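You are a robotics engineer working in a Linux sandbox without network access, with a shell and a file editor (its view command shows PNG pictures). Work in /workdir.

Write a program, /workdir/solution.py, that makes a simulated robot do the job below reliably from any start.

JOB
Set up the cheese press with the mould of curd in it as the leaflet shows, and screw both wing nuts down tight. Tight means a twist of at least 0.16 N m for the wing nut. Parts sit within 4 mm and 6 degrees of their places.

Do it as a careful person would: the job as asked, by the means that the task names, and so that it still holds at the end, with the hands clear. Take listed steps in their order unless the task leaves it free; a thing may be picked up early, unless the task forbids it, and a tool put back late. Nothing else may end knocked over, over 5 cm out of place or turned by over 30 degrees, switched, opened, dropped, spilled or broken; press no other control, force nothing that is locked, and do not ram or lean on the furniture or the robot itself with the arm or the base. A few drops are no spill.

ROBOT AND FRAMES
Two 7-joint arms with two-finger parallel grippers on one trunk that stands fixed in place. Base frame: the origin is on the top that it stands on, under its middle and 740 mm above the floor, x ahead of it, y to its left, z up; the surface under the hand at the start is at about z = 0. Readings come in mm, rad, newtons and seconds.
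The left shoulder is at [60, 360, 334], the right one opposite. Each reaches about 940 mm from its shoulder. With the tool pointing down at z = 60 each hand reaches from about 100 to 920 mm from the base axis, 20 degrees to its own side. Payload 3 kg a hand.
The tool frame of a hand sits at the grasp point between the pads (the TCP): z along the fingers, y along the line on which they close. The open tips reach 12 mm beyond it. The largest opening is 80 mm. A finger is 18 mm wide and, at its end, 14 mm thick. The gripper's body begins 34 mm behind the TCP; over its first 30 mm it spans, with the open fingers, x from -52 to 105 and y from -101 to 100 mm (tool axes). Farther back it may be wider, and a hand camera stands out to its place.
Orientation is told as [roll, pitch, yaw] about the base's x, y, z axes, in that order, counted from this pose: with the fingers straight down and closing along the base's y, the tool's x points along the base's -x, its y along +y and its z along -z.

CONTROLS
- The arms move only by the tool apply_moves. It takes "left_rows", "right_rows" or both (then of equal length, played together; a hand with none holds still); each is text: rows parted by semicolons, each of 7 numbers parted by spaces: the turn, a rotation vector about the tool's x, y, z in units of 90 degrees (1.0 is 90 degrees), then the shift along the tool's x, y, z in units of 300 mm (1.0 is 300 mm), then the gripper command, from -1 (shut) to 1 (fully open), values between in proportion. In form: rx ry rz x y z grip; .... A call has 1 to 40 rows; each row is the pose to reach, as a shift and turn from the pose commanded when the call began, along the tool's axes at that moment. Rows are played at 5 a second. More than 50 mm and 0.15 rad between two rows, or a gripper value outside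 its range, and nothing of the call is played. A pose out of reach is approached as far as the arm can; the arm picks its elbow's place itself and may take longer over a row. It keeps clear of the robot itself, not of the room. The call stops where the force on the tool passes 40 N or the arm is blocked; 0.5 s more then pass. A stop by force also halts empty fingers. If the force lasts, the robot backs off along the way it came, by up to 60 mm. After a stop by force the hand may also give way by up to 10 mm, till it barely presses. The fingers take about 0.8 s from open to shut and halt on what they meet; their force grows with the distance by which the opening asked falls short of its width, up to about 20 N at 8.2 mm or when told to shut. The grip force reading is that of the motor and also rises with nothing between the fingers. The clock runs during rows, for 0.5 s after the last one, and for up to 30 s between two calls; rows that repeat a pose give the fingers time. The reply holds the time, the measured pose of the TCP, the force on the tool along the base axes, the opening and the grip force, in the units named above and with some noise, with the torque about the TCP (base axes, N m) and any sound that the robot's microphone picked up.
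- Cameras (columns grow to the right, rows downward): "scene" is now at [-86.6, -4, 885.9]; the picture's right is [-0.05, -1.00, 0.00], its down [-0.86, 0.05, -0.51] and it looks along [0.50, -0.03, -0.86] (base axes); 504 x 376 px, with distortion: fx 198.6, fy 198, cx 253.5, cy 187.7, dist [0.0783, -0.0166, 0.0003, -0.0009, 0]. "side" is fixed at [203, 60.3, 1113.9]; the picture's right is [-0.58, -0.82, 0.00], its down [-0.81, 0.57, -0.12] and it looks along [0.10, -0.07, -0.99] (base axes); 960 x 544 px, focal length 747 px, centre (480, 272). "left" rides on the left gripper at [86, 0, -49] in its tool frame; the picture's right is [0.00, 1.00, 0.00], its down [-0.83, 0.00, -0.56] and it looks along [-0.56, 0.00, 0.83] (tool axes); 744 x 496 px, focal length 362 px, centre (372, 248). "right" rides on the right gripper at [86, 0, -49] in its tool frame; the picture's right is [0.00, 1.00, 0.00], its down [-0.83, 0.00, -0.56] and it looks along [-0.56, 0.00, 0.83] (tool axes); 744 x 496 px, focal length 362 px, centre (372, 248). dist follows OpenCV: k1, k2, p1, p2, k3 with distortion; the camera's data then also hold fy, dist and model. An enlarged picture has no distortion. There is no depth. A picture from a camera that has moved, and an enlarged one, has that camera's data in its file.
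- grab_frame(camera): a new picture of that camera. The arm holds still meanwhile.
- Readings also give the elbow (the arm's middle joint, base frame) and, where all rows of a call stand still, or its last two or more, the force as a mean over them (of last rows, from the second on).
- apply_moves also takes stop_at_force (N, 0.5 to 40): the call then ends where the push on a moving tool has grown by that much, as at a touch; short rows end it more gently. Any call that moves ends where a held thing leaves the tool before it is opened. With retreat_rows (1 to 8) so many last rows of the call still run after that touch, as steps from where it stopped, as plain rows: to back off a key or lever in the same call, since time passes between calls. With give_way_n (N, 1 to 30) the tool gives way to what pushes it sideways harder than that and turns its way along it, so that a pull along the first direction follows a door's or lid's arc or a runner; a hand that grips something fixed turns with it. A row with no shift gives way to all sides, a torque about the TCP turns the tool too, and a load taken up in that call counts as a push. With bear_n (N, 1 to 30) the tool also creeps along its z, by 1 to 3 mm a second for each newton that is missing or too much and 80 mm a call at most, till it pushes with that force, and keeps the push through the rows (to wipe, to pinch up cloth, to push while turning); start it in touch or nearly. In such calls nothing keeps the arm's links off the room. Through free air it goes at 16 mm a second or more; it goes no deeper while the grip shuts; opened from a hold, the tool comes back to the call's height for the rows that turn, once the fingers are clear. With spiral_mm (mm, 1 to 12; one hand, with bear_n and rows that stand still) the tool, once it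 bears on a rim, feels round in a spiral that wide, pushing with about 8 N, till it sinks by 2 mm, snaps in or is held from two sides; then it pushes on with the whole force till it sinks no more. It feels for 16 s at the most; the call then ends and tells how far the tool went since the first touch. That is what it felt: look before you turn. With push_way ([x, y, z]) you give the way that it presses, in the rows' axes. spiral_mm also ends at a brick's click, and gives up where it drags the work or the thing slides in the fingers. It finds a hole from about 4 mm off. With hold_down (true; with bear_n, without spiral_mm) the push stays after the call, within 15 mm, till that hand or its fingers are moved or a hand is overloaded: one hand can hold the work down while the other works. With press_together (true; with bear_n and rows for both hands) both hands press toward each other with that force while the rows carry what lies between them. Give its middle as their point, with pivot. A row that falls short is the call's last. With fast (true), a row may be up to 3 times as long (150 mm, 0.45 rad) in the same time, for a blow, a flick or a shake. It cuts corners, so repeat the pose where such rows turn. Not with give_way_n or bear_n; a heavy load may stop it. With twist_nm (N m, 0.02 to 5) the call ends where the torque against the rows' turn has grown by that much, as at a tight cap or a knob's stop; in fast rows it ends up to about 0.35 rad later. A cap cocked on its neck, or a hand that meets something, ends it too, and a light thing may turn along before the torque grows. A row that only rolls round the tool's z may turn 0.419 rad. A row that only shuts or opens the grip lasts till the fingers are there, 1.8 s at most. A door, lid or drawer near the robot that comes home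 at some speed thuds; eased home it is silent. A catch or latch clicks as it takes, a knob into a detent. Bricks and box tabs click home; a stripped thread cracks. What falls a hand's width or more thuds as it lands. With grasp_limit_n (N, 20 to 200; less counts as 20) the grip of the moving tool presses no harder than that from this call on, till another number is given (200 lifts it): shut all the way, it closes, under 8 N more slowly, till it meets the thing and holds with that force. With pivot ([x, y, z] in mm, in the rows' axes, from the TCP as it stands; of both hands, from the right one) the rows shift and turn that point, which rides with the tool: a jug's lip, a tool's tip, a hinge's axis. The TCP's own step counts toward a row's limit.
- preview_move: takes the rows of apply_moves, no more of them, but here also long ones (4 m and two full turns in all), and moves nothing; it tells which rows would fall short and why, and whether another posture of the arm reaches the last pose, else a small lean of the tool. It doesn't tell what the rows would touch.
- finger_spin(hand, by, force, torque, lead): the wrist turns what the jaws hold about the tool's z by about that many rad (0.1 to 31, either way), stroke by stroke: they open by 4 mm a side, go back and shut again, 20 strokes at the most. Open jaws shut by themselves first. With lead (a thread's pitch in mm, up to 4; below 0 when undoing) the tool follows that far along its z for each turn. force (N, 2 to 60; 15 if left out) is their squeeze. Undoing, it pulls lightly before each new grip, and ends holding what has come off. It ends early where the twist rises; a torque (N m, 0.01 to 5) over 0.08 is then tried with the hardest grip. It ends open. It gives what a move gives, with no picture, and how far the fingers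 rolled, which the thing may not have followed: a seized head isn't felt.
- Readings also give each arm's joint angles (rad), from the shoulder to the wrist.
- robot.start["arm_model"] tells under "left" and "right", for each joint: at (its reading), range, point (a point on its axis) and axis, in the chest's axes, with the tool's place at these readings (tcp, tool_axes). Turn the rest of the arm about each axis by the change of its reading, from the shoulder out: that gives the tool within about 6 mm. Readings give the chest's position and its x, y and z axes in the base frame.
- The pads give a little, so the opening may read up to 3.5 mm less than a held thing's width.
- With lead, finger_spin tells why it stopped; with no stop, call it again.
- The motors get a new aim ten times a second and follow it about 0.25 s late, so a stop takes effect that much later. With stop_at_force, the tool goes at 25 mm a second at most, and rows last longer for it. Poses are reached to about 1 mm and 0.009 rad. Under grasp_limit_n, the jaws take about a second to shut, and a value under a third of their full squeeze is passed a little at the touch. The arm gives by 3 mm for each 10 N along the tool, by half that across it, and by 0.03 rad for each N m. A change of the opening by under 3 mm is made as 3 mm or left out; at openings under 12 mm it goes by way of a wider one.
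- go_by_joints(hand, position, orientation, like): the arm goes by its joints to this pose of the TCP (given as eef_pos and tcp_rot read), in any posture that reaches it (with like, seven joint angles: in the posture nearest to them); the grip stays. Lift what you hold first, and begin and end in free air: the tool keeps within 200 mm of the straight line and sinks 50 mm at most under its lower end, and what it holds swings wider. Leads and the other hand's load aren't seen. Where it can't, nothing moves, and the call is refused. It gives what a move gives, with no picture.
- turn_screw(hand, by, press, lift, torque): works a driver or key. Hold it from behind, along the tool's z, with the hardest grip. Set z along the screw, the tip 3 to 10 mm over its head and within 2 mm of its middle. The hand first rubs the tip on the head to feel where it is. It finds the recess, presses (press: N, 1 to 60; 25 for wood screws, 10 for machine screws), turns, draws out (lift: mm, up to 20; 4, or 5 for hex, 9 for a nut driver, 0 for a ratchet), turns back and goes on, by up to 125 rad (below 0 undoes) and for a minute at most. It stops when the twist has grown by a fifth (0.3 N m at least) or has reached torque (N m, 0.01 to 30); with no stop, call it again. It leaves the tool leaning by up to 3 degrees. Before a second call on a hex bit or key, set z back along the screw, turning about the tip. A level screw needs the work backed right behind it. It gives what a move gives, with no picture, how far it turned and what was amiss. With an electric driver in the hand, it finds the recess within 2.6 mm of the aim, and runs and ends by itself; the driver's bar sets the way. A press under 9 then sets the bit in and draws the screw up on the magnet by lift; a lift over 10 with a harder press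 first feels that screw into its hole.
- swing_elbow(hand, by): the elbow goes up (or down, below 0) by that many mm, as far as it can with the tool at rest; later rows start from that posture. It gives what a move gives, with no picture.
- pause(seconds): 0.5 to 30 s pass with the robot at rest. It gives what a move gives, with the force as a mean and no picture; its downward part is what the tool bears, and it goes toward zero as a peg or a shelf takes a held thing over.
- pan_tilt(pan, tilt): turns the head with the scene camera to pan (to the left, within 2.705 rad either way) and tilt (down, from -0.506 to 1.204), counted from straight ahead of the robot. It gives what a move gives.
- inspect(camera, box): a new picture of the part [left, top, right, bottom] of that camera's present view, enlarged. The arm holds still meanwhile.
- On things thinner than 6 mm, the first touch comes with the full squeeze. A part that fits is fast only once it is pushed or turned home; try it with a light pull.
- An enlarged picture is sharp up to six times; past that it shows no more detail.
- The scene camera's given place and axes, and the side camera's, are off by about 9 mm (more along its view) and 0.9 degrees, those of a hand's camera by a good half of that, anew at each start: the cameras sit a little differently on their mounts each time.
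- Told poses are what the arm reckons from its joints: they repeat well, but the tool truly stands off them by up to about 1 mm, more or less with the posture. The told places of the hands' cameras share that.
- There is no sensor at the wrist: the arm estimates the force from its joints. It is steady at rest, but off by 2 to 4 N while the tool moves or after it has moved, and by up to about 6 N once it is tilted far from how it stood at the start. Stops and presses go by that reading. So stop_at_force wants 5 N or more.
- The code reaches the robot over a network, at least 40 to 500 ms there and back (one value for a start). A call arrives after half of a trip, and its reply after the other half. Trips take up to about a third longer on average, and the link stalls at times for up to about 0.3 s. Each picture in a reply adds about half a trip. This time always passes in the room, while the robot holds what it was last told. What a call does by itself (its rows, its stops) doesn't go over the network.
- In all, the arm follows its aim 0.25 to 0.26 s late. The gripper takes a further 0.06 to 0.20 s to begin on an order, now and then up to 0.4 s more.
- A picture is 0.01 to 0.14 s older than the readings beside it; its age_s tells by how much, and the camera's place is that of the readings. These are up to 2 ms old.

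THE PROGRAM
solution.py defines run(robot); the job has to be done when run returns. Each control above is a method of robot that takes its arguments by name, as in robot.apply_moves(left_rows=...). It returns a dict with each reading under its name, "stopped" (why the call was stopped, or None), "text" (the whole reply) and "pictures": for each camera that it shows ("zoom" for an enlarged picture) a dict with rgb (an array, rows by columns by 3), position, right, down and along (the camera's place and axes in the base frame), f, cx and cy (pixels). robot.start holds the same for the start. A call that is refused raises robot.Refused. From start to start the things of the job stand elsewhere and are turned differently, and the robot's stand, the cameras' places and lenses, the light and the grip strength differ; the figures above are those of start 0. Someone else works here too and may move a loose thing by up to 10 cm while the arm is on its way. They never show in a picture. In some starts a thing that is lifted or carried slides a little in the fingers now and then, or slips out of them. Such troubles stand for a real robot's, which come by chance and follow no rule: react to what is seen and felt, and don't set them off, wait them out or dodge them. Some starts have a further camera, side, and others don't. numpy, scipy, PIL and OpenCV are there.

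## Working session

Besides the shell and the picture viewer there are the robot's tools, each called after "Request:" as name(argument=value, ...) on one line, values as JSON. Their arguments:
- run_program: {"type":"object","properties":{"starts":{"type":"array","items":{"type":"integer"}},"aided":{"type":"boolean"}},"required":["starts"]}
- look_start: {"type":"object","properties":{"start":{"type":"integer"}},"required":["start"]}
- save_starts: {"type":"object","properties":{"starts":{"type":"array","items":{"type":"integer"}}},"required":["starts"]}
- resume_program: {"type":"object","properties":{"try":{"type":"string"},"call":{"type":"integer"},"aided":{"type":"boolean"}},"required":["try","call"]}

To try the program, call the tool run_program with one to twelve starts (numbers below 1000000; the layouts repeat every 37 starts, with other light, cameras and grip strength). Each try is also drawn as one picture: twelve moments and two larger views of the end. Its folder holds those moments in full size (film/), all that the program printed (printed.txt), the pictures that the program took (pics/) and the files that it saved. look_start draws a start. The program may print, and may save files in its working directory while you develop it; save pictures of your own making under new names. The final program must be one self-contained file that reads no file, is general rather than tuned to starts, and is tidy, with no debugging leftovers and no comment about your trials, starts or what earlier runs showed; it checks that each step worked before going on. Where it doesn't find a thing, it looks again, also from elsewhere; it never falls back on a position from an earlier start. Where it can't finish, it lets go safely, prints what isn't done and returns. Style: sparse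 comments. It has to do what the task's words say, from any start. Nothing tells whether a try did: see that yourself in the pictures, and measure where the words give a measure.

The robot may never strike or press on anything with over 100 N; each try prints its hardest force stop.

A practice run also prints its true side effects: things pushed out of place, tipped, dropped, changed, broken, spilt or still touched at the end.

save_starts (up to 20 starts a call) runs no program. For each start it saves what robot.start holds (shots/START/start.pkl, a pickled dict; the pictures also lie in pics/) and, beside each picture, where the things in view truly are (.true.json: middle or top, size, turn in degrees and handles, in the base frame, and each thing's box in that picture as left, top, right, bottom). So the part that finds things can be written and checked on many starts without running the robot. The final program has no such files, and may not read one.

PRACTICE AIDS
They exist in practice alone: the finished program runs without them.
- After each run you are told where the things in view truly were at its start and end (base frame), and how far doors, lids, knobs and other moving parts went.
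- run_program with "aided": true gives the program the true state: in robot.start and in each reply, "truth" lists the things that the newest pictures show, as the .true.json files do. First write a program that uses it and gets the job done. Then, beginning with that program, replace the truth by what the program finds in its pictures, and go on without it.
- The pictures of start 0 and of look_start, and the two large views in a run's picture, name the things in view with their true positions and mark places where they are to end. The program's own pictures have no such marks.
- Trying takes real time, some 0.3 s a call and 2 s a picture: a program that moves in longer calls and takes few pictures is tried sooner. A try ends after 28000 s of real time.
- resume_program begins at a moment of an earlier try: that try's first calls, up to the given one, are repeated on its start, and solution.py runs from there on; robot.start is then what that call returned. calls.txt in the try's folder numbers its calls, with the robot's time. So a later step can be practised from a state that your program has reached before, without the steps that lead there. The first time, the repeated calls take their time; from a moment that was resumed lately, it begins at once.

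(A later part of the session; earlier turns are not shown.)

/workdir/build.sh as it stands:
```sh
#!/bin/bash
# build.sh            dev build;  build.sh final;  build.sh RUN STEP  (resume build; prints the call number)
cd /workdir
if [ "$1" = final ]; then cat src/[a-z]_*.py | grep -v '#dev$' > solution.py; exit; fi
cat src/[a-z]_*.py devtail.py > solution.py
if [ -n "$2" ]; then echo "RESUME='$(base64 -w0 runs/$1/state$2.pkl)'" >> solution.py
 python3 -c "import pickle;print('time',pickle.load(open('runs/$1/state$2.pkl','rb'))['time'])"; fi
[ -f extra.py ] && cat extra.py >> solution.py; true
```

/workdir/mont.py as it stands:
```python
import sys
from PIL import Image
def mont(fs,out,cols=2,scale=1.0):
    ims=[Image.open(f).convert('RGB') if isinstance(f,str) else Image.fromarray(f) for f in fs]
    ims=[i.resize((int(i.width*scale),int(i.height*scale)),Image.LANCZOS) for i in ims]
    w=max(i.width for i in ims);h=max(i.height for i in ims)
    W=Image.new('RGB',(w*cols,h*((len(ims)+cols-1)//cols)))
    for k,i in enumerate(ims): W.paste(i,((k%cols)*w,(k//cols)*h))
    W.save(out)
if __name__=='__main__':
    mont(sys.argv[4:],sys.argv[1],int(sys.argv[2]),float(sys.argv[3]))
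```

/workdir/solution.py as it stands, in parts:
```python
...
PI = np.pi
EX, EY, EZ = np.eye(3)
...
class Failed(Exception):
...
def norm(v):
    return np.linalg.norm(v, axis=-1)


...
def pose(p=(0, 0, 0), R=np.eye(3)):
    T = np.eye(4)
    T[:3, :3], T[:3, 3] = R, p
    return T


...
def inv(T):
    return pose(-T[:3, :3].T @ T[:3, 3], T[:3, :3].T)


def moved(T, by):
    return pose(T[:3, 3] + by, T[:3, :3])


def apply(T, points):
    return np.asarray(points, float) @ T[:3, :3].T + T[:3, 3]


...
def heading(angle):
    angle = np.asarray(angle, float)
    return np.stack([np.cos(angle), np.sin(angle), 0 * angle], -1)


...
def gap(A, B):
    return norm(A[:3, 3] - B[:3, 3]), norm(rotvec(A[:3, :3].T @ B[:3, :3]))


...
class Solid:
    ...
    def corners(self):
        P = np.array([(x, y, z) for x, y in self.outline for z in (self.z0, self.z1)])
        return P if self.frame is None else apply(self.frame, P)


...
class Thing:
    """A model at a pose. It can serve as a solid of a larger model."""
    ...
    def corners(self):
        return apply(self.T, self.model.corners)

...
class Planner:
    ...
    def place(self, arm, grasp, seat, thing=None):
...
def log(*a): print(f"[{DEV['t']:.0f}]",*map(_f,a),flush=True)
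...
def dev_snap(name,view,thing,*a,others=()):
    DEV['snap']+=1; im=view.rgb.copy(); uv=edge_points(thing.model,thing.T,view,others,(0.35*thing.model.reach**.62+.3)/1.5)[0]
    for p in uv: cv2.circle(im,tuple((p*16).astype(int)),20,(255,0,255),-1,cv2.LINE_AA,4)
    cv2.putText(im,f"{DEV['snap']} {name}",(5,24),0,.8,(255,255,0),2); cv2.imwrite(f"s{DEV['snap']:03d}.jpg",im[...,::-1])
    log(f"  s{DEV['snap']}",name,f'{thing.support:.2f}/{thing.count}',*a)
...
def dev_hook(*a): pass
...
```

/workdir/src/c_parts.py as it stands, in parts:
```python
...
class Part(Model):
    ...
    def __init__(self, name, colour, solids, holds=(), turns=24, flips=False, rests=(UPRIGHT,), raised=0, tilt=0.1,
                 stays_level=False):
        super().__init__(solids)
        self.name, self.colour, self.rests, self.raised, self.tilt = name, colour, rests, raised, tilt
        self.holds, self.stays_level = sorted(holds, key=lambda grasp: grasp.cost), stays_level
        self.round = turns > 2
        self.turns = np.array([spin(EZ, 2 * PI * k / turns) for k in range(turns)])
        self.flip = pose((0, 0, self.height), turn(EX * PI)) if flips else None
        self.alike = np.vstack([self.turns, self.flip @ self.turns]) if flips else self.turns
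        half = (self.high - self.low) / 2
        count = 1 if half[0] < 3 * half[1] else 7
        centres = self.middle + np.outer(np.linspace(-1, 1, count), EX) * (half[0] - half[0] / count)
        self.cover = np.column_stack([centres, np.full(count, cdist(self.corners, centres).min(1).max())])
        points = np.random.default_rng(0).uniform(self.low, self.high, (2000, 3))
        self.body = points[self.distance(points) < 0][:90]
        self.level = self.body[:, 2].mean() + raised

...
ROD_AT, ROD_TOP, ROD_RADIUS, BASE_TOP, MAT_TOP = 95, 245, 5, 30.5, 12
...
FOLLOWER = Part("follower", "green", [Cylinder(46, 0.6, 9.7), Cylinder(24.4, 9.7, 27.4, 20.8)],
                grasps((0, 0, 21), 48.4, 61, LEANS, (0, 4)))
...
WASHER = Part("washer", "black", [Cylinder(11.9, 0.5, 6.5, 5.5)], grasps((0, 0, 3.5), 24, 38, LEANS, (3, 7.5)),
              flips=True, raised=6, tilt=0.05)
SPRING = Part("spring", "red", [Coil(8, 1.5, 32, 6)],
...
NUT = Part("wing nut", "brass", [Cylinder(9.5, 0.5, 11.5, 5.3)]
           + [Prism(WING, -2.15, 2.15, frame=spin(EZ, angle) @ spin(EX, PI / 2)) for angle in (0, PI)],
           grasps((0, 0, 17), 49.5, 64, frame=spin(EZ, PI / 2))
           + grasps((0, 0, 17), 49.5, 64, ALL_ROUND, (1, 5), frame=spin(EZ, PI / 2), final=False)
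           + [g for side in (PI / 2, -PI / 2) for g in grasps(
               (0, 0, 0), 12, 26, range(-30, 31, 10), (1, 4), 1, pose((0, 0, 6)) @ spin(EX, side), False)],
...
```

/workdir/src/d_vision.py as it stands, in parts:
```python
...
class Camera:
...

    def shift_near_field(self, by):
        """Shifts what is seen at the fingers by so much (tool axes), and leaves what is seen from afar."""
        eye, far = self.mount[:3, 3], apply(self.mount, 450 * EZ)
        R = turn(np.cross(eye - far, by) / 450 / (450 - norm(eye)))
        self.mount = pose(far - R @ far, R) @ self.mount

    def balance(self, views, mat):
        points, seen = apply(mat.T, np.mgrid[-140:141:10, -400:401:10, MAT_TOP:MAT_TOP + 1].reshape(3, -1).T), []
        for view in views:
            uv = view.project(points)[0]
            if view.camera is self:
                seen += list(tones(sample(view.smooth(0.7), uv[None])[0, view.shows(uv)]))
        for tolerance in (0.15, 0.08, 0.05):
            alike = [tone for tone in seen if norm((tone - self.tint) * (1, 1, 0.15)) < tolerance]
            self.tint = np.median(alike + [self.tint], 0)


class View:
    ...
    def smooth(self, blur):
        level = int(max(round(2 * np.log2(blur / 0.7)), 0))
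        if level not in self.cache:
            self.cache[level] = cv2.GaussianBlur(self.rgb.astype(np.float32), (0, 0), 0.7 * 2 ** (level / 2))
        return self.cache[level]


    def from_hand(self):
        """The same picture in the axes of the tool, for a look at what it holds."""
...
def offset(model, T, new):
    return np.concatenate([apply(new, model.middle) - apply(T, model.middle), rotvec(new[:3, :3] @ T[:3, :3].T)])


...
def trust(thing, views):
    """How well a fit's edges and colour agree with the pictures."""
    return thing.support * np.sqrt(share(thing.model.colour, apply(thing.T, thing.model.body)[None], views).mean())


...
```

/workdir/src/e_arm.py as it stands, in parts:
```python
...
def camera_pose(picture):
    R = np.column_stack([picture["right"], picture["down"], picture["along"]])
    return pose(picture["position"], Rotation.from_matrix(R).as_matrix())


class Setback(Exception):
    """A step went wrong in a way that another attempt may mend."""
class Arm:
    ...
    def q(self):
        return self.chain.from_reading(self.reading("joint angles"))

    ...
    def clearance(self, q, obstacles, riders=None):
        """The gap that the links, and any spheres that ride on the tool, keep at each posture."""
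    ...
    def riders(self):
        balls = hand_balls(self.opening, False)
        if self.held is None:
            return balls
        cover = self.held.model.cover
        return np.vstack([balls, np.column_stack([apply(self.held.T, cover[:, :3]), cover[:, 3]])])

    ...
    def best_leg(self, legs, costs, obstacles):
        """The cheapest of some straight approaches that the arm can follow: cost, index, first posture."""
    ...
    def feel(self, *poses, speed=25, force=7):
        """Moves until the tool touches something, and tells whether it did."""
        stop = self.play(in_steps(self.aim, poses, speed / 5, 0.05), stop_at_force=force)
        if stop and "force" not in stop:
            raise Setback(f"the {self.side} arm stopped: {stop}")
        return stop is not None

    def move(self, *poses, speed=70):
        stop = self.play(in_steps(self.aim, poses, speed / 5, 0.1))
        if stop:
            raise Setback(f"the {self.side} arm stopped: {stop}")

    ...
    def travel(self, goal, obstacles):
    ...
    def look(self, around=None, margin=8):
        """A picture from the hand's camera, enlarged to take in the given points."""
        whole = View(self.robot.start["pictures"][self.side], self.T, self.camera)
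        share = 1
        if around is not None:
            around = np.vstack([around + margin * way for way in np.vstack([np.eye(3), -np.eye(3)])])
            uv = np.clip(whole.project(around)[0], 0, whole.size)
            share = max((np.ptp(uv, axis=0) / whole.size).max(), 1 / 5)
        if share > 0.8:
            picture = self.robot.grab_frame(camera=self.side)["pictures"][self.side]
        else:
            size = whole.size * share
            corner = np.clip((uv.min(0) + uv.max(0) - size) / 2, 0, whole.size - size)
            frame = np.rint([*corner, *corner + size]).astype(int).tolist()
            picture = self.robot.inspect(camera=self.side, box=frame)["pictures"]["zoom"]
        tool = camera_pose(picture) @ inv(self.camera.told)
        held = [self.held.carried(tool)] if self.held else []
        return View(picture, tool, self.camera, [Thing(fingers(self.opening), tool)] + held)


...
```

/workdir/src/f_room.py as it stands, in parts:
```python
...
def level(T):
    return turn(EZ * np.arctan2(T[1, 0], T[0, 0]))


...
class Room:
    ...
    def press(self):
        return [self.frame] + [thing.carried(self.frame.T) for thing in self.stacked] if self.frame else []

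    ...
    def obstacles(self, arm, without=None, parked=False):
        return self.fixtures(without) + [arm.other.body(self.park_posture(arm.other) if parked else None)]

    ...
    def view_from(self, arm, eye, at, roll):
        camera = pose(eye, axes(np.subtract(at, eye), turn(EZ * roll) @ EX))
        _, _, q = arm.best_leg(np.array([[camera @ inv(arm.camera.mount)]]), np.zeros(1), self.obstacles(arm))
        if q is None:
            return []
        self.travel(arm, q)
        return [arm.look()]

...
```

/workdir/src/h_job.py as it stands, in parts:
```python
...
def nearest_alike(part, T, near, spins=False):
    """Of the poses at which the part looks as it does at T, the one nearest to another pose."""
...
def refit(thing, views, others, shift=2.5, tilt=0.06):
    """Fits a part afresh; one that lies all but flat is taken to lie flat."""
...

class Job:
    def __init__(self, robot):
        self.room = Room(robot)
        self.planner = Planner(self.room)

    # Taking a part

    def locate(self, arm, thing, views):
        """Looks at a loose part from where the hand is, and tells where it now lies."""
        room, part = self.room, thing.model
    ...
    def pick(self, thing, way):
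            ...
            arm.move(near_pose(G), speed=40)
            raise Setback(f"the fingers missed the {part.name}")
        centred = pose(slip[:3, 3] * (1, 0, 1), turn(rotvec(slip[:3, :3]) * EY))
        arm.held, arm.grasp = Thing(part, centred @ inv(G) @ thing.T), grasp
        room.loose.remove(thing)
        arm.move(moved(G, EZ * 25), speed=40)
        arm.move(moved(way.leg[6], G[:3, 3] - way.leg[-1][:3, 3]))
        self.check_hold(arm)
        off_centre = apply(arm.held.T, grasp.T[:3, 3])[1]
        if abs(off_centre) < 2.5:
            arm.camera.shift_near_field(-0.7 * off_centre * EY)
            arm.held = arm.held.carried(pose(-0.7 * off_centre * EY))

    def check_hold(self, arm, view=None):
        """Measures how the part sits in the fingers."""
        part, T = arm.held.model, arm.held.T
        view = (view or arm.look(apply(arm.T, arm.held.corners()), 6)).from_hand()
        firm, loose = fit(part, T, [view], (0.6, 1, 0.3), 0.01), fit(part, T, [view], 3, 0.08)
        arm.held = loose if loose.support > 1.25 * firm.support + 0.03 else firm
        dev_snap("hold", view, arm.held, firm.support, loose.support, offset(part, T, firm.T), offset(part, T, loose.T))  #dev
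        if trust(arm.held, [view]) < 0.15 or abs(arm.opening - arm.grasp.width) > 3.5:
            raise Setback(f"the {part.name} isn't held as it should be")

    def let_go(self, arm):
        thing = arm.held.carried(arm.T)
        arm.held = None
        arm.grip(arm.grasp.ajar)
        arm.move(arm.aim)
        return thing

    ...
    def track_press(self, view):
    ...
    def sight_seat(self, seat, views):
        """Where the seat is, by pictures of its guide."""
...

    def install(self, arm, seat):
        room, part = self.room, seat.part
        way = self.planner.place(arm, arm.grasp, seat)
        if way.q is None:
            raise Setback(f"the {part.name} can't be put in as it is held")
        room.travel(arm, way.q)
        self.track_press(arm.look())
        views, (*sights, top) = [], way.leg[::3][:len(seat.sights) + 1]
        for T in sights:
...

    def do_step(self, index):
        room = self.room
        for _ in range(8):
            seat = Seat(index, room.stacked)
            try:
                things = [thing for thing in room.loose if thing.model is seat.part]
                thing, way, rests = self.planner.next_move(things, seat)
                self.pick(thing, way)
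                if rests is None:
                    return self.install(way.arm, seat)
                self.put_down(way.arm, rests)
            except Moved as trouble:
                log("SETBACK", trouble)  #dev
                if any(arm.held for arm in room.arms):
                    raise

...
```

```bash
cd /workdir; cat /tmp/p.py /tmp/q.py; cat dev.py fake.py devvis.py | head -120
```

```text
exec(open('dev.py').read())
def truth(n):
    out=[]
    for f in sorted(glob.glob(f'shots/{n}/pics/*.true.json')):
        for t in json.load(open(f))['things']:
            if t['name'] in KIND and not any(o['name']==t['name'] and o['centre']==t['centre'] for o in out): out.append(t)
    return out
def world(n):
    tr=truth(n); r=Room(Fake(n))
    if not any('wooden' in t['name'] for t in tr) or not any('metal' in t['name'] for t in tr): return None
    M=true_mat(tr); r.mat=Thing(MAT,M); th=[]
    for t in tr:
        x=true_thing(t,M)
        if x.model is NUT and t['tilt']>60:
            R=turn(EZ*np.radians(t['yaw']))@(turn(EX*np.radians(t['tilt'])) if t['tilt']>100 else turn(EY*(.37 if t['foot_top_z'][0]<5 else 0))@ON_SIDE)
            x=Thing(NUT,pose(np.array(t['centre'])-R@NUT.middle,R))
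        th.append(x)
    r.frame=[t for t in th if t.model is FRAME][0]; r.loose=[t for t in th if t.model is not FRAME]
    r.furniture=[block(-400,1000,-1200,1200,-50,0),block(0,120,25,515,-20,345,at=M@pose((157.5,0,0),turn(EY*.42))),block(-155,155,-420,420,-10,12,at=M),block(365,900,-1200,1200,0,1100,at=M)]+rests_under(r.loose)
    for a in r.arms: r.robot.q[a.side]=r.park_posture(a)
    r.readings={**r.readings,**r.robot.r()}
    return r
def desc(w):
    G=w.leg[-1]; return f"{w.arm.side[0]}{w.cost:.1f}"
def pitch(g): return int(round(np.degrees(np.arcsin(np.clip(g.T[2,0],-1,1)))))
if __name__=='__main__':
  for n in [int(a) for a in sys.argv[1:]]:
    r=world(n)
    if r is None: print(n,'skip'); continue
    P=Planner(r); line=''; T0=time.time()
    for k in range(len(STEPS)):
        seat=Seat(k,r.stacked); line+=' | '+seat.part.name[:4]; t0=time.time()
        for hop in range(4):
            c=[t for t in r.loose if t.model is seat.part]
            if not c: line+=' unseen'; break
            try: thing,way,rests=P.next_move(c,seat)
            except Setback as e: line+=f' FAIL@{c[0].middle.round()}'; r.loose.remove(c[0]); break
            line+=f' {desc(way)}p{pitch(way.grasp)}'
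            if rests is None:
                w=P.place(way.arm,way.grasp,seat,thing); line+=f'>{w.cost:.1f}'; r.loose.remove(thing)
                if seat.part is WASHER: line+=f'd{(r.frame.back@w.leg[-1]@inv(w.grasp.T))[2,3]-seat.z:.0f}'
                break
            w=P.put_down(way.arm,way.grasp,rests,thing); T=w.leg[-1]@inv(w.grasp.T); R=T[:3,:3]
            if R[2,2]>.9: R=level(T)
            elif seat.part is NUT: R=axes(R[:,2]*(1,1,0),EZ*np.sign(R[2,1]))
            r.loose[r.loose.index(thing)]=Thing(seat.part,set_down(seat.part,R,apply(T,seat.part.middle)[None],r.mat)[0]); line+=f'~{np.degrees(np.arccos(T[2,2])):.0f}'
        if time.time()-t0>15: line+=f' [{time.time()-t0:.0f}s]'
        r.stacked.append(Thing(seat.part,seat.T))
    print(n,line,round(time.time()-T0),flush=True)
exec(open('dev.py').read())
def load(run,k,n=0):
    st=pickle.load(open(f'runs/{run}/state{k}.pkl','rb')); job=Job(Fake(n)); r=job.room
    PARTS={p.name:p for p in BY_SIZE}
    for a,v in zip(r.arms,st['arms']): a.camera.told,a.camera.mount,a.camera.tint,a.aim,a.jaws=v
    r.mat,r.frame=Thing(MAT,st['mat']),Thing(FRAME,st['frame']); r.loose,r.stacked=([Thing(PARTS[n],T) for n,T in st[k]] for k in('loose','stacked'))
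    r.furniture=[block(*b,at=T) for b,T in st['furniture']]; return job
if __name__=='__main__':
    job=load('016_start0',1); r=job.room; a=r.arms[0]
    q=np.array([0.23,0.18,-1.04,-2.67,0.42,2.73,1.42]); T=a.chain.tool(q); print(T, r.frame.T)
    print(a.clearance(q[None],r.fixtures()), 'tool in frame',r.frame.back@T)
    seat=Seat(1,r.stacked); r.robot.q['left']=np.array([.76,-.42,-1.29,-2.53,-.61,2.33,1.13]); r.readings={**r.readings,**r.robot.r()}
    w=job.planner.place(a,DRAIN.holds[0],seat); print(w.cost,w.q)
    q=w.q
    for T in w.leg:
        q=a.chain.follow(q,T)[0]; print(T[:3,3],q,a.clearance(q[None],r.fixtures()),hand_clearance(r.fixtures(),T[None],58))
import glob as _g
for _f in sorted(_g.glob('/workdir/src/[a-z]_*.py')): exec(compile(open(_f).read(),_f,'exec'))
exec(open('/workdir/devvis.py').read()); exec(open('/workdir/fake.py').read())
import time

def dev_call(*a): pass
def log(*a): pass
def dev_predict(*a): pass
# kinematic stand-in for the robot (no physics, no pictures)
import pickle
class Fake:
    class Refused(Exception): pass
    def __init__(s,n):
        s.start=pickle.load(open(f'/workdir/shots/{n}/start.pkl','rb')); s.ch={h:Chain(h,s.start) for h in('left','right')}
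        s.q={h:s.ch[h].from_reading(s.start[h+'_joint angles']) for h in s.ch}; s.op={h:80. for h in s.ch}; s.calls=0
        s.mount={h:inv(s.ch[h].tool(s.q[h]))@camera_pose(s.start['pictures'][h]) for h in s.ch}
    def r(s):
        s.calls+=1; o={'stopped':None,'text':''}
        for h in s.ch:
            T=s.ch[h].tool(s.q[h]); o[h+'_eef_pos']=T[:3,3]; o[h+'_tcp_rot']=Rotation.from_matrix(T[:3,:3]@DOWN).as_euler('xyz'); o[h+'_joint angles']=s.ch[h].to_reading(s.q[h]); o[h+'_opening']=s.op[h]
        return o
    def go_by_joints(s,hand,position,orientation,like): s.q[hand]=s.ch[hand].from_reading(like); return s.r()
    def apply_moves(s,**k):
        for h in s.ch:
            if h+'_rows' in k:
                A=s.ch[h].tool(s.q[h])
                for row in k[h+'_rows'].split(';'):
                    v=np.array(row.split(),float); s.q[h]=s.ch[h].follow(s.q[h],A@pose(v[3:6]*300,turn(v[:3]*PI/2)))[0]; s.op[h]=(v[6]+1)*40
        return s.r()
    def grab_frame(s,camera):
        C=s.ch[camera].tool(s.q[camera])@s.mount[camera]; p=dict(s.start['pictures'][camera]); p.update(position=C[:3,3],right=C[:3,0],down=C[:3,1],along=C[:3,2]); return {'pictures':{camera:p}}
import json,glob,os,pickle,sys
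from PIL import Image
from mont import mont
np.set_printoptions(suppress=True,linewidth=170,precision=3)
def loadv(f,fix=np.eye(4)):
    c=json.load(open(f[:-4]+'.json')); c['rgb']=np.array(Image.open(f).convert('RGB')); return View(c,camera_pose(c),Camera(fix))
def draw(view,items,k=1,others=(),crop=0,sp=None):
    im=cv2.resize(view.rgb,None,fx=k,fy=k,interpolation=cv2.INTER_CUBIC); allp=[]
    for t in items:
        uv,n,J=edge_points(t.model,t.T,view,[o for o in others if o is not t],sp or (0.35*t.model.reach**.62+.3)/1.5); allp.append(uv)
        for p in uv: cv2.circle(im,tuple((((p+.5)*k-.5)*16).astype(int)),12,(255,0,255),-1,cv2.LINE_AA,4)
    if crop:
        c=view.project(items[0].middle)[0]*k; im=cv2.getRectSubPix(im,(crop,crop),tuple(map(float,np.rint(c)+.5)))
    return im
KIND={'cheese press frame':FRAME,'whey dish':DISH,'drain plate':DRAIN,'mould of curd':MOULD,'round follower':FOLLOWER,'pusher block':PUSHER,'wooden press bar':WOODEN_BAR,'metal top bar':METAL_BAR,'thick washer':WASHER,'pressure spring':SPRING,'wing nut':NUT}
def true_mat(truth):
    w=[t for t in truth if 'wooden' in t['name']][0]['centre']; m=[t for t in truth if 'metal' in t['name']][0]['centre']
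    a=np.arctan2(-(w[0]-m[0]),w[1]-m[1]); return pose(((w[0]+m[0])/2,(w[1]+m[1])/2,0),turn(EZ*a))
def true_thing(t,mat=None):
    m=KIND[t['name']]; R=turn(EZ*np.radians(t['yaw'])); tl=np.radians(t['tilt'])
    if m in(PUSHER,SPRING) and t['tilt']>60: R=R@turn(EY*PI/2)
    elif m is NUT and t['tilt']>60: R=R@ON_SIDE
    elif t['tilt']>3 and mat is not None:
        R=turn(mat[:3,1]*tl*np.sign(t['centre'][0]-mat[0,3]))@R
    return Thing(m,pose(np.array(t['centre'])-R@m.middle,R))
def survey(n,cal=True):
    d=pickle.load(open(f'/workdir/surveys/{n}.pkl','rb')); cams={s:Camera([v[3] for v in d['views'] if v[0]==s][0]) for s in('left','right')}
    if cal and os.path.exists(f'/workdir/surveys/{n}.npy'):
        for c,m in zip(cams.values(),np.load(f'/workdir/surveys/{n}.npy')): c.mount=m
    return d,list(cams.values()),[View(v[1],v[2],cams[v[0]],[Thing(fingers(80),v[2])]) for v in d['views']]
SURVEYS=sorted(int(os.path.basename(f)[:-4]) for f in glob.glob('/workdir/surveys/*.pkl'))
```

View /workdir/start0/pics/000_scene.png

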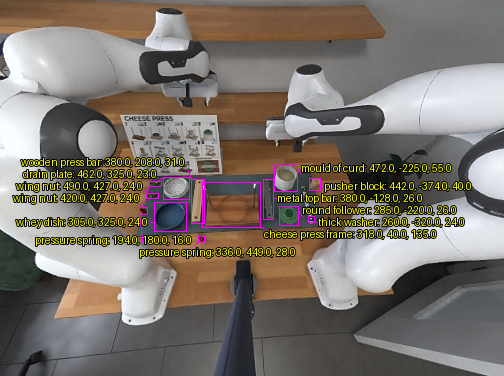

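```bash
cd /workdir && python3 - <<'E'
import re
def sub(f,a,b,n=1):
    s=open(f).read(); assert a in s,(f,a); open(f,'w').write(s.replace(a,b,n))
sub('src/e_arm.py',"        tool = camera_pose(picture) @ inv(self.camera.told)\n","        tool = pose(self.T[:3, 3], (camera_pose(picture) @ inv(self.camera.told))[:3, :3])\n")
s=open('src/d_vision.py').read(); a=s.index("    def shift_near_field"); b=s.index("    def balance"); s=s[:a]+s[b:]; s=s.replace("        return self.cache[level]\n\n\n","        return self.cache[level]\n\n"); open('src/d_vision.py','w').write(s)
s=open('src/h_job.py').read(); a=s.index("        off_centre = "); b=s.index("\n    def check_hold"); s=s[:a]+s[b:]
a=s.index("    def install"); b=s.index("    def do_step")
s=s[:a]+'''    def line_up(self, arm, seat, way):
        """Measures the seat and the hold, and brings the part just over its entry."""
        room = self.room
        views, (*sights, top) = [], way.leg[::3][:len(seat.sights) + 1]
        for T in sights:
            arm.move(T)
            marks = [apply(room.frame.T @ seat.guide.T, solid.corners()) for solid in seat.guide.model.solids]
            if seat.rods:
                marks = [min(marks, key=lambda points: norm(points.mean(0) - apply(T, (40, 0, 0))))]
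            views.append(arm.look(np.vstack(marks), 6))
        self.check_hold(arm)
        descent = Descent(arm, self.sight_seat(seat, views), top)
        arm.move(descent.tool_at(ROD_TOP + 28 - seat.z), descent.tool_at(seat.entry + 12), speed=60)
        self.check_hold(arm)
        return descent

    def enter(self, arm, seat, descent):
        """Gets the part past its entry, feeling round for it where it is blocked."""
        depth = 14 if len(seat.rods) > 1 else 8
        rings = [heading(np.arange(6 * k) * PI / 3 / k + k) * k for k in (1, 2)]
        for count, aside in enumerate(np.vstack([np.zeros(3), *rings]) * seat.part.play):
            descent.aside = aside
            arm.move(descent.tool_at(seat.entry + 5), descent.tool_at(seat.entry + 3), speed=30)
            touched = descent.lower(max(seat.entry - depth, 2), 6, 5)
            log("entry", count, aside, descent.height - seat.entry, touched)  #dev
            hold = arm.held
            if len(seat.rods) > 1 or touched and count % 3 == 0:
                self.check_hold(arm)
            if descent.height < max(seat.entry - depth, 2) + 3.5 and gap(hold.T, arm.held.T)[1] < 0.035:
                return
            arm.move(moved(arm.aim, EZ * (seat.entry + 4 - descent.height)), speed=20)
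        raise Setback(f"the {seat.part.name} doesn't go in")

    def install(self, arm, seat):
        room, part = self.room, seat.part
        way = self.planner.place(arm, arm.grasp, seat)
        if way.q is None:
            raise Setback(f"the {part.name} can't be put in as it is held")
        room.travel(arm, way.q)
        self.track_press(arm.look())
        descent = self.line_up(arm, seat, way)
        target = descent.target
        dev_hook(self, arm, seat, locals())  #dev
        if part is NUT:
            raise Failed("nut")
        self.enter(arm, seat, descent)
        drop = (room.frame.back @ way.bottom @ inv(arm.grasp.T))[2, 3] - seat.z
        for force in (7, 10, 14):
            if descent.height < drop + 6 or not descent.lower(drop + 4, 25, force):
                break
        if drop < 1:
            descent.lower(-4, 6, 5)
        log("height", part.name, descent.height, "entry", seat.entry, "drop", drop)  #dev
        self.let_go(arm)
        arm.move(moved(arm.aim, EZ * (descent.top - arm.aim)[2, 3]), speed=60)
        views = [arm.look(apply(target, part.corners), 12)]
        arm.move(way.leg[0])
        views.append(arm.look(apply(target, part.corners), 12))
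        seen = refit(Thing(part, target), views, room.press(), 2, 0.03)
        dev_snap("seated", views[-1], seen, trust(seen, views), offset(part, target, seen.T), others=room.press())  #dev
        T = seat.T if seat.rods else room.frame.back @ seen.T
        room.stacked.append(Thing(part, pose((*T[:2, 3], T[2, 3] if part is FOLLOWER else seat.z), level(T))))

'''+s[b:]
s=s.replace('''class Job:
''','''class Descent:
    """The line down which a held part goes to its seat."""

    def __init__(self, arm, target, top):
        self.arm, self.target, self.top, self.aside = arm, target, top, np.zeros(3)

    def tool_at(self, height):
        held = self.arm.held
        T = moved(self.target, EZ * height + self.aside)
        return nearest_alike(held.model, T, self.top @ held.T, held.model is NUT) @ held.back

    @property
    def height(self):
        held = self.arm.held
        return apply(self.arm.T, held.middle)[2] - apply(self.target, held.model.middle)[2]

    def lower(self, height, speed, force):
        return self.arm.feel(self.tool_at(height), speed=speed, force=force)


class Job:
''')
open('src/h_job.py','w').write(s)
sub('src/c_parts.py',"                 stays_level=False):","                 stays_level=False, play=1.6):")
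sub('src/c_parts.py',"        self.round = turns > 2\n","        self.round, self.play = turns > 2, play\n")
sub('src/c_parts.py',"flips=True, raised=6, tilt=0.05)","flips=True, raised=6, tilt=0.05, play=1.0)")
sub('src/f_room.py','''        _, _, q = arm.best_leg(np.array([[camera @ inv(arm.camera.mount)]]), np.zeros(1), self.obstacles(arm))
        if q is None:
''','''        _, _, q = arm.best_leg(np.array([[camera @ inv(arm.camera.mount)]]), np.zeros(1), self.obstacles(arm))
        if q is None or arm.clearance(q[None], self.obstacles(arm), arm.riders())[0] < 15:
''')
E
rm -f extra.py; ./build.sh; python3 -c "exec(open('solution.py').read())"; (OMP_NUM_THREADS=1 nohup python3 /tmp/p.py $(seq 0 36) > /tmp/p.out 2>&1 &)
```

```text
(no output)
```

Request:
run_program(starts=[0])

```text
start 0: the program crashed; ended at 462 s after 328 calls; force stops 0; side effects: none; picture: runs/024_start0/film.png
truly, at the start (base frame, mm): cheese press frame middle [318.0, 40.0, 135.0], turned -90.0 degrees; whey dish middle [305.0, 325.0, 24.0], turned -90.0 degrees; drain plate middle [462.0, 325.0, 23.0], turned -90.0 degrees; mould of curd middle [472.0, -225.0, 55.0], turned -90.0 degrees; round follower middle [285.0, -220.0, 26.0], turned -90.0 degrees; pusher block middle [442.0, -374.0, 40.0], turned 29.0 degrees; wooden press bar middle [380.0, 208.0, 31.0], turned 0.0 degrees; metal top bar middle [380.0, -128.0, 26.0], turned 0.0 degrees; thick washer middle [260.0, -320.0, 24.0], turned -90.0 degrees; thick washer middle [366.0, -320.0, 24.0], turned -90.0 degrees; pressure spring middle [194.0, 180.0, 16.0], turned -24.0 degrees; thick washer middle [313.0, -320.0, 24.0], turned -90.0 degrees; thick washer middle [419.0, -320.0, 24.0],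 turned -90.0 degrees; pressure spring middle [336.0, 449.0, 28.0], turned -32.0 degrees; wing nut middle [420.0, 427.0, 24.0], turned -90.0 degrees; wing nut middle [490.0, 427.0, 24.0], turned -90.0 degrees
truly, at the end (base frame, mm): cheese press frame middle [318.0, 40.0, 135.0], turned -90.0 degrees; whey dish middle [317.0, 41.0, 55.0], turned -102.0 degrees; drain plate middle [317.0, 41.0, 59.0], turned -90.0 degrees; mould of curd middle [318.0, 42.0, 98.0], turned -120.0 degrees; round follower middle [317.0, 42.0, 125.0], turned -16.0 degrees; pusher block middle [317.0, 43.0, 148.0], turned -178.0 degrees; wooden press bar middle [318.0, 40.0, 185.0], turned -90.0 degrees; metal top bar middle [380.0, -128.0, 26.0], turned 0.0 degrees; thick washer middle [260.0, -320.0, 24.0], turned -90.0 degrees; thick washer middle [318.0, -55.0, 197.0], turned -112.0 degrees; pressure spring middle [194.0, 180.0, 16.0], turned -24.0 degrees; thick washer middle [313.0, -320.0, 24.0], turned -90.0 degrees; thick washer middle [317.0, 135.0, 197.0], turned -113.0 degrees; pressure spring middle [336.0, 449.0, 28.0], turned -32.0 degrees; wing nut middle [420.0, 427.0, 24.0], turned -90.0 degrees; wing nut middle [490.0, 427.0, 24.0], turned -90.0 degrees
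]   drift right [-0.1   0.03  0.05 -2.66  0.1   2.2   0.14] -> [-0.05  0.18  0.1  -2.65  0.19  2.32  0.15] got [ 0.05  0.18  0.01 -2.65  0.22  2.32  0.13]
[430]   s69 locate 0.69/86 0.65
[430] pick washer right [ 365.8  -320.02   23.19] tilt 0.00
[434] opening 22.10 24
[436]   s70 hold 0.85/63 0.85 0.85 [ 0.3   0.46 -0.03  0.05 -0.2   0.03] [ 0.34  0.46 -0.06  0.11 -0.29  0.07]
[438]   s71 press 0.53/309 [-1.    0.03 -0.   -0.   -0.   -0.07]
[442]   s72 hold 0.86/63 0.86 0.86 [ 0.06  0.02 -0.05 -0.01 -0.02 -0.  ] [ 0.12  0.02 -0.08 -0.03  0.03 -0.02]
[442]   s73 guide 0.62/402 [-0.01  0.75  0.17  0.   -0.   -0.  ]
[444]   s74 hold 0.83/66 0.58 0.83 [ 0.18  0.14  1.27 -0.11  0.47 -0.06] [-1.63  0.02  2.59  0.03 -0.99  0.02]
[447] entry 0 [0. 0. 0.] -7.98 False
[450] height washer 11.64 entry 62.32 drop 8.01
[455]   s75 seated 0.75/97 0.62 [ 0.44 -0.55 -1.47 -0.03 -0.08  0.  ]
[455] === STEP 8 spring
Traceback (most recent call last):
  File "solution.py", line 1130, in call
    reply = getattr(self.robot, control)(**arguments)
Refused: it found no way there; nothing moved

During handling of the above exception, another exception occurred:

Traceback (most recent call last):
  File "solution.py", line 1791, in run
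    dev_job(robot).run()  #dev
    ~~~~~~~~~~~~~~~~~~^^
  File "solution.py", line 1787, in run
    self.do_step(index)
    ~~~~~~~~~~~~^^^^^^^
  File "solution.py", line 1771, in do_step
    self.pick(thing, way)
    ~~~~~~~~~^^^^^^^^^^^^
  File "solution.py", line 1622, in pick
    room.travel(arm, way.q)
    ~~~~~~~~~~~^^^^^^^^^^^^
  File "solution.py", line 1296, in travel
    arm.travel(goal, self.obstacles(arm))
    ~~~~~~~~~~^^^^^^^^^^^^^^^^^^^^^^^^^^^
  File "solution.py", line 1184, in travel
    stop = self.call("go_by_joints", hand=self.side, position=T[:3, 3].tolist(),
  File "solution.py", line 1132, in call
    raise Setback(f"{control} was refused: {refusal}")
<run_path>.Setback: go_by_joints was refused: it found no way there; nothing moved
```

```bash
cd /workdir && grep -E "entry|hold|guide|drift|posture|height" runs/024_start0/printed.txt | cut -c1-170 | tail -42; tail -4 runs/024_start0/calls.txt | cut -c1-330; cat /tmp/p.out
```

```text
[189]   s24 hold 0.43/128 0.43 0.43 [ 0.13  0.13 -0.02 -0.07  0.02 -0.  ] [ 0.15  0.13 -0.04 -0.08  0.02 -0.  ]
[189]   s25 guide 0.62/1348 [-0.06  0.02  0.24 -0.   -0.    0.  ]
[194]   s26 hold 0.43/129 0.43 0.43 [-0.12 -0.13  0.09  0.1  -0.01  0.  ] [-0.13 -0.13  0.11  0.1  -0.01  0.  ]
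[198] entry 0 [0. 0. 0.] -9.65 False
[200] height mould 0.05 entry 14.10 drop -0.00
[236]   s31 hold 0.54/151 0.54 0.54 [-0.7   0.62 -0.43 -0.12 -0.19 -0.  ] [-0.75  0.59 -0.49 -0.21 -0.39  0.  ]
[244]   s33 hold 0.57/151 0.57 0.58 [ 0.02 -0.05 -0.11 -0.04 -0.17  0.  ] [ 0.03 -0.05 -0.11 -0.04 -0.17  0.  ]
[244]   s34 guide 0.50/855 [-0.11  0.28  1.37 -0.   -0.    0.  ]
[248]   s35 hold 0.57/151 0.57 0.57 [ 0.    0.01  0.01  0.02 -0.03  0.  ] [ 0.    0.01  0.01  0.03 -0.03  0.  ]
[252] entry 0 [0. 0. 0.] -7.98 False
[255] height follower -0.38 entry 30.20 drop -0.00
[271]   posture right [-0.2  -0.09  0.29 -2.79  0.03  2.71  0.08] got [-0.27 -0.09  0.36 -2.79  0.04  2.71  0.08]
[277]   drift right [-0.32  0.08  0.26 -2.78 -0.09  2.85  0.05] -> [-0.27  0.21  0.19 -2.75 -0.21  2.96  0.14] got [-0.21  0.21  0.13 -2.76 -0.17  2.95  0.11]
[282]   s40 hold 0.72/73 0.72 0.73 [ 0.06  0.47 -0.42 -0.01 -0.24 -0.  ] [ 0.18  0.48 -0.54  0.01 -0.33  0.  ]
[290]   s42 hold 0.74/73 0.74 0.74 [-0.03  0.02 -0.07  0.09 -0.09  0.  ] [-0.02  0.02 -0.09  0.1  -0.1   0.  ]
[290]   s43 guide 0.39/932 [ 0.29 -0.01 -1.16 -0.   -0.    0.  ]
[294]   s44 hold 0.67/72 0.67 0.67 [ 0.17  0.05 -0.09 -0.03  0.01 -0.  ] [ 0.2   0.05 -0.11 -0.03 -0.   -0.  ]
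[298] entry 0 [0. 0. 0.] -8.11 False
[300] height pusher 0.89 entry 18.00 drop 0.00
[316]   posture left [ 1.11  0.27 -0.94 -2.43  0.4   1.9  -0.5 ] got [ 1.05  0.25 -0.88 -2.43  0.38  1.9  -0.48]
[331]   s51 hold 0.86/44 0.86 0.86 [-0.1   0.63 -0.06  0.06  0.26  0.2 ] [-0.12  0.63 -0.04  0.2   0.29  0.27]
[342]   s53 hold 0.84/44 0.84 0.84 [ 0.04 -0.14  0.15 -0.11 -0.12 -0.03] [-0.   -0.14  0.24 -0.22 -0.06 -0.08]
[342]   s54 guide 0.55/292 [-0.2  -0.37  0.78  0.    0.    0.05]
[345]   s55 hold 0.85/44 0.85 0.85 [-0.02  0.04 -0.03 -0.05  0.05 -0.06] [-0.01  0.05 -0.05 -0.1   0.03 -0.09]
[350] entry 0 [0. 0. 0.] -13.72 False
[350]   s56 hold 0.78/44 0.78 0.78 [ 0.03  0.   -0.06  0.05 -0.04  0.02] [ 0.08  0.   -0.17  0.24 -0.13  0.11]
[356] height wooden bar -0.93 entry 80.32 drop 0.00
[375]   posture left [ 0.75 -0.1  -0.58 -2.13  0.28  1.51  0.01] got [ 0.81 -0.11 -0.64 -2.14  0.27  1.51  0.02]
[394]   s61 hold 0.88/65 0.88 0.88 [ 0.11  0.41 -0.06  0.06 -0.24  0.03] [ 0.1   0.41 -0.06  0.13 -0.4   0.08]
[400]   s63 hold 0.89/65 0.89 0.89 [-0.02  0.02 -0.    0.02 -0.13  0.01] [-0.08  0.01  0.03  0.05 -0.28  0.03]
[400]   s64 guide 0.52/402 [ 0.12  0.8  -1.22 -0.   -0.   -0.  ]
[402]   s65 hold 0.83/65 0.83 0.83 [-0.02  0.01  0.02  0.    0.02  0.  ] [-0.04  0.01  0.03  0.01  0.03  0.01]
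[406] entry 0 [0. 0. 0.] -7.67 False
[409] height washer 11.85 entry 62.32 drop 8.00
[425]   posture right [ 0.11  0.1   0.05 -2.58  0.21  2.2   0.26] got [ 0.    0.1   0.15 -2.58  0.21  2.2   0.26]
[430]   drift right [-0.1   0.03  0.05 -2.66  0.1   2.2   0.14] -> [-0.05  0.18  0.1  -2.65  0.19  2.32  0.15] got [ 0.05  0.18  0.01 -2.65  0.22  2.32  0.13]
[436]   s70 hold 0.85/63 0.85 0.85 [ 0.3   0.46 -0.03  0.05 -0.2   0.03] [ 0.34  0.46 -0.06  0.11 -0.29  0.07]
[442]   s72 hold 0.86/63 0.86 0.86 [ 0.06  0.02 -0.05 -0.01 -0.02 -0.  ] [ 0.12  0.02 -0.08 -0.03  0.03 -0.02]
[442]   s73 guide 0.62/402 [-0.01  0.75  0.17  0.   -0.   -0.  ]
[444]   s74 hold 0.83/66 0.58 0.83 [ 0.18  0.14  1.27 -0.11  0.47 -0.06] [-1.63  0.02  2.59  0.03 -0.99  0.02]
[447] entry 0 [0. 0. 0.] -7.98 False
[450] height washer 11.64 entry 62.32 drop 8.01
324 454.9 s inspect
325 458.4 s apply_moves
326 460.5 s go_by_joints
327 461.9 s go_by_joints
0  | whey l0.8p42>0.6 | drai l0.9p0>1.3 | moul r0.5p0>0.3 | foll l0.9p0>0.7 | push r0.6p0>0.4 | wood l1.2p28>0.8 | wash r0.5p30>0.8d8 | wash r0.6p30>0.9d8 | spri r1.3p0>0.3 | spri l1.0p15>0.5 | meta r1.6p0>0.6 | wash l1.0p15>0.6d0 | wash l1.1p30>0.6d0 | wing l0.4p0>0.4 | wing l0.8p0>0.4 37
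/tmp/p.py:46: RuntimeWarning: invalid value encountered in arccos
  r.loose[r.loose.index(thing)]=Thing(seat.part,set_down(seat.part,R,apply(T,seat.part.middle)[None],r.mat)[0]); line+=f'~{np.degrees(np.arccos(T[2,2])):.0f}'
1  | whey r1.0p0>0.5 | drai l0.9p0>0.9 | moul r0.5p0>0.4 | foll l2.0p0>0.7 | push l0.6p0>0.3 | wood l1.0p28>0.3 | wash r0.5p30>0.9d8 | wash r0.6p30>0.9d8 | spri l0.8p30>0.3 | spri FAIL@[197. 439.  10.] | meta r0.8p26>0.4 | wash l1.3p0>0.4d0 | wash l1.1p-15>0.6d0 | wing l0.4p0>0.4 | wing l1.0p72~17 l1.4p24~nan l1.3p0>0.8 39
2  | whey r1.0p0>0.5 | drai l0.9p0>0.9 | moul r0.5p0>0.4 | foll l1.4p0>0.7 | push l0.6p0>0.3 | wood FAIL@[380. 208.  31.] | wash r0.5p30>0.9d8 | wash r0.6p30>0.9d8 | spri l0.9p30>0.3 | spri l0.8p30>0.3 | meta r0.8p26>0.4 | wash l1.4p0>0.4d0 | wash l1.1p-15>0.7d0 | wing FAIL@[427. 470.  11.] | wing FAIL@[500. 475.  12.] 39
3  | whey r1.0p15>0.8 | drai r1.0p0>1.8 | moul r0.8p0>0.8 | foll l2.1p30~0 l0.8p0>1.2 | push r0.5p0>0.6 | wood l1.1p28>0.8 | wash r0.6p30>0.8d8 | wash r0.9p30>0.9d8 | spri FAIL@[120. 105.  16.] | spri FAIL@[310. 440.  10.] | meta FAIL@[ 330. -178.   26.] | wash l1.5p30>0.7d0 | wash l1.8p42>0.8d0 | wing l0.9p0>0.7 | wing l1.3p56~10 r1.0p-8~0 r1.0p-8~0 r1.0p-8~0 40
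4  | whey r1.0p0>0.5 | drai r1.2p0>0.6 | moul r0.5p0>0.5 | foll l0.6p0>0.9 | push FAIL@[ 559. -355.   20.] | wood FAIL@[374. 211.  31.] | wash r0.5p30>0.9d8 | wash r0.7p30>0.9d8 | spri l0.8p30>0.3 | spri l1.6p42>0.4 | meta r0.8p26>0.5 | wash l1.0p15>0.7d-0 | wash l1.1p-15>0.5d-0 | wing l0.8p0>1.1 | wing l1.0p64~17 l1.0p24~nan l0.8p16~nan l0.8p16~nan 40
5  | whey r0.7p0>0.5 | drai l0.9p0>0.8 | moul r0.5p0>0.4 | foll l1.1p15~0 l0.7p0>0.8 | push FAIL@[ 471. -418.   20.] | wood l0.7p28>0.3 | wash r0.5p30>0.9d8 | wash r0.6p30>0.8d8 | spri l0.6p15>0.6 | spri r0.9p30>0.4 | meta FAIL@[ 380. -128.   26.] | wash l1.0p15>0.6d0 | wash l1.1p30>0.5d0 | wing l0.8p0>0.7 | wing l1.0p56~10 l0.9p16~nan l1.5p0>0.9 38
6  | whey l1.0p42>0.6 | drai l0.8p0>1.4 | moul r0.5p0>0.4 | foll l0.8p0>1.4 | push FAIL@[ 566. -254.   20.] | wood l1.3p28>0.5 | wash r0.5p30>0.9d8 | wash l0.8p30>0.7d8 | spri FAIL@[193. 282.  10.] | spri FAIL@[309. 587.  10.] | meta r1.3p0>0.7 | wash l0.7p0>0.5d0 | wash r0.8p0>0.7d0 | wing l1.0p64~17 l1.7p0>0.3 | wing l0.9p64~10 l1.5p0>1.3 40
7  | whey r1.1p30>0.7 | drai r1.0p0>1.9 | moul l0.8p0>0.8 | foll l1.6p0>1.2 | push FAIL@[ 340. -450.   20.] | wood l1.2p28>0.8 | wash r0.7p30>0.8d8 | wash r1.0p30>0.9d8 | spri l1.4p30>0.3 | spri r1.9p30>0.5 | meta FAIL@[ 320. -164.   26.] | wash l1.4p30>0.7d0 | wash l1.4p42>0.8d0 | wing l1.0p0>0.7 | wing l1.1p0~90 r1.1p0~90 l1.8p56~10 l1.0p40~nan 42
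8  | whey r1.1p15>0.9 | drai r1.0p0>1.8 | moul r0.8p0>0.8 | foll l1.6p0>1.2 | push FAIL@[526. -92.  20.] | wood l1.2p28>0.8 | wash r0.7p30>0.8d8 | wash r0.9p30>0.9d8 | spri l1.1p42>0.4 | spri l1.0p62>0.4 | meta FAIL@[ 328. -176.   26.] | wash l1.5p30>0.7d0 | wash l1.7p42>0.8d0 | wing l0.9p0>0.7 | wing l0.7p32~0 l0.8p40~nan l1.7p0>0.6 35
9  | whey r0.7p0>1.3 | drai r1.0p0>0.9 | moul r0.8p0>0.6 | foll l1.6p0>1.1 | push r0.8p0>0.6 | wood l0.8p28>0.4 | wash r0.6p30>0.9d8 | wash r0.9p30>0.8d8 | spri FAIL@[111. 163.  16.] | spri FAIL@[265. 433.  10.] | meta FAIL@[ 330. -178.   26.] | wash l1.5p30>0.6d0 | wash l1.8p42>0.6d0 | wing l0.9p0>0.6 | wing FAIL@[367. 417.  10.] 28
10  | whey r0.8p15>0.8 | drai r1.0p0>1.3 | moul r0.5p0>0.3 | foll l1.4p0>0.7 | push r0.4p0>0.3 | wood l1.0p28>0.8 | wash r0.5p30>0.7d8 | wash r0.6p30>0.9d8 | spri r0.9p15>0.6 | spri r1.0p15>0.6 | meta r1.7p0>0.5 | wash r1.2p30>0.5d0 | wash r1.4p42>0.7d0 | wing l1.3p64~17 r1.1p0>0.8 | wing FAIL@[495. 372.  11.] 25
11  | whey r1.0p15>0.8 | drai l0.7p0>0.4 | moul r0.4p0~0 l0.6p0>0.4 | foll r1.4p42~0 r1.0p0~0 r1.0p0~0 r1.0p0~0 | push r0.6p30>0.6 | wood r0.6p28>0.3 | wash r0.5p30>0.8d8 | wash r0.5p30>1.0d8 | spri r0.6p0>0.5 | spri l0.7p0>0.9 | meta FAIL@[ 380. -328.   26.] | wash r1.0p15>0.4d0 | wash r1.0p42>0.6d0 | wing l0.7p0~90 r1.0p64~17 l0.4p0>0.5 [15s] | wing l2.3p56~10 l1.3p0>0.6 57
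12  | whey r0.7p15>0.9 | drai r0.9p0~0 r0.9p0~0 r0.9p0~0 r0.9p0~0 | moul r0.4p0>1.3 | foll r2.4p42~0 r1.3p0>1.7 | push r0.8p15>0.5 | wood l0.9p28>1.2 | wash r0.6p30>0.8d8 | wash r0.9p30>0.8d8 | spri r0.8p30>0.3 | spri r0.7p0>0.7 | meta FAIL@[ 330. -278.   26.] | wash r1.3p30>0.7d0 | wash r1.4p42>0.7d0 | wing l1.1p0>0.5 | wing r1.0p16~nan r1.1p-16~nan r1.1p-16~nan r1.1p-16~nan 41
13  | whey r0.8p15>0.8 | drai r0.9p0>1.3 | moul r0.5p0>0.7 | foll FAIL@[ 186. -354.   20.] | push FAIL@[ 509. -559.   20.] | wood l0.9p28>0.9 | wash r0.5p30>0.7d8 | wash r0.6p30>0.8d8 | spri r0.7p15>0.6 | spri r0.8p-25>0.5 | meta r1.8p0>0.9 | wash r1.1p30>0.5d0 | wash r1.2p42>0.6d0 | wing l1.1p0>0.4 | wing FAIL@[380. 321.  11.] 27
```

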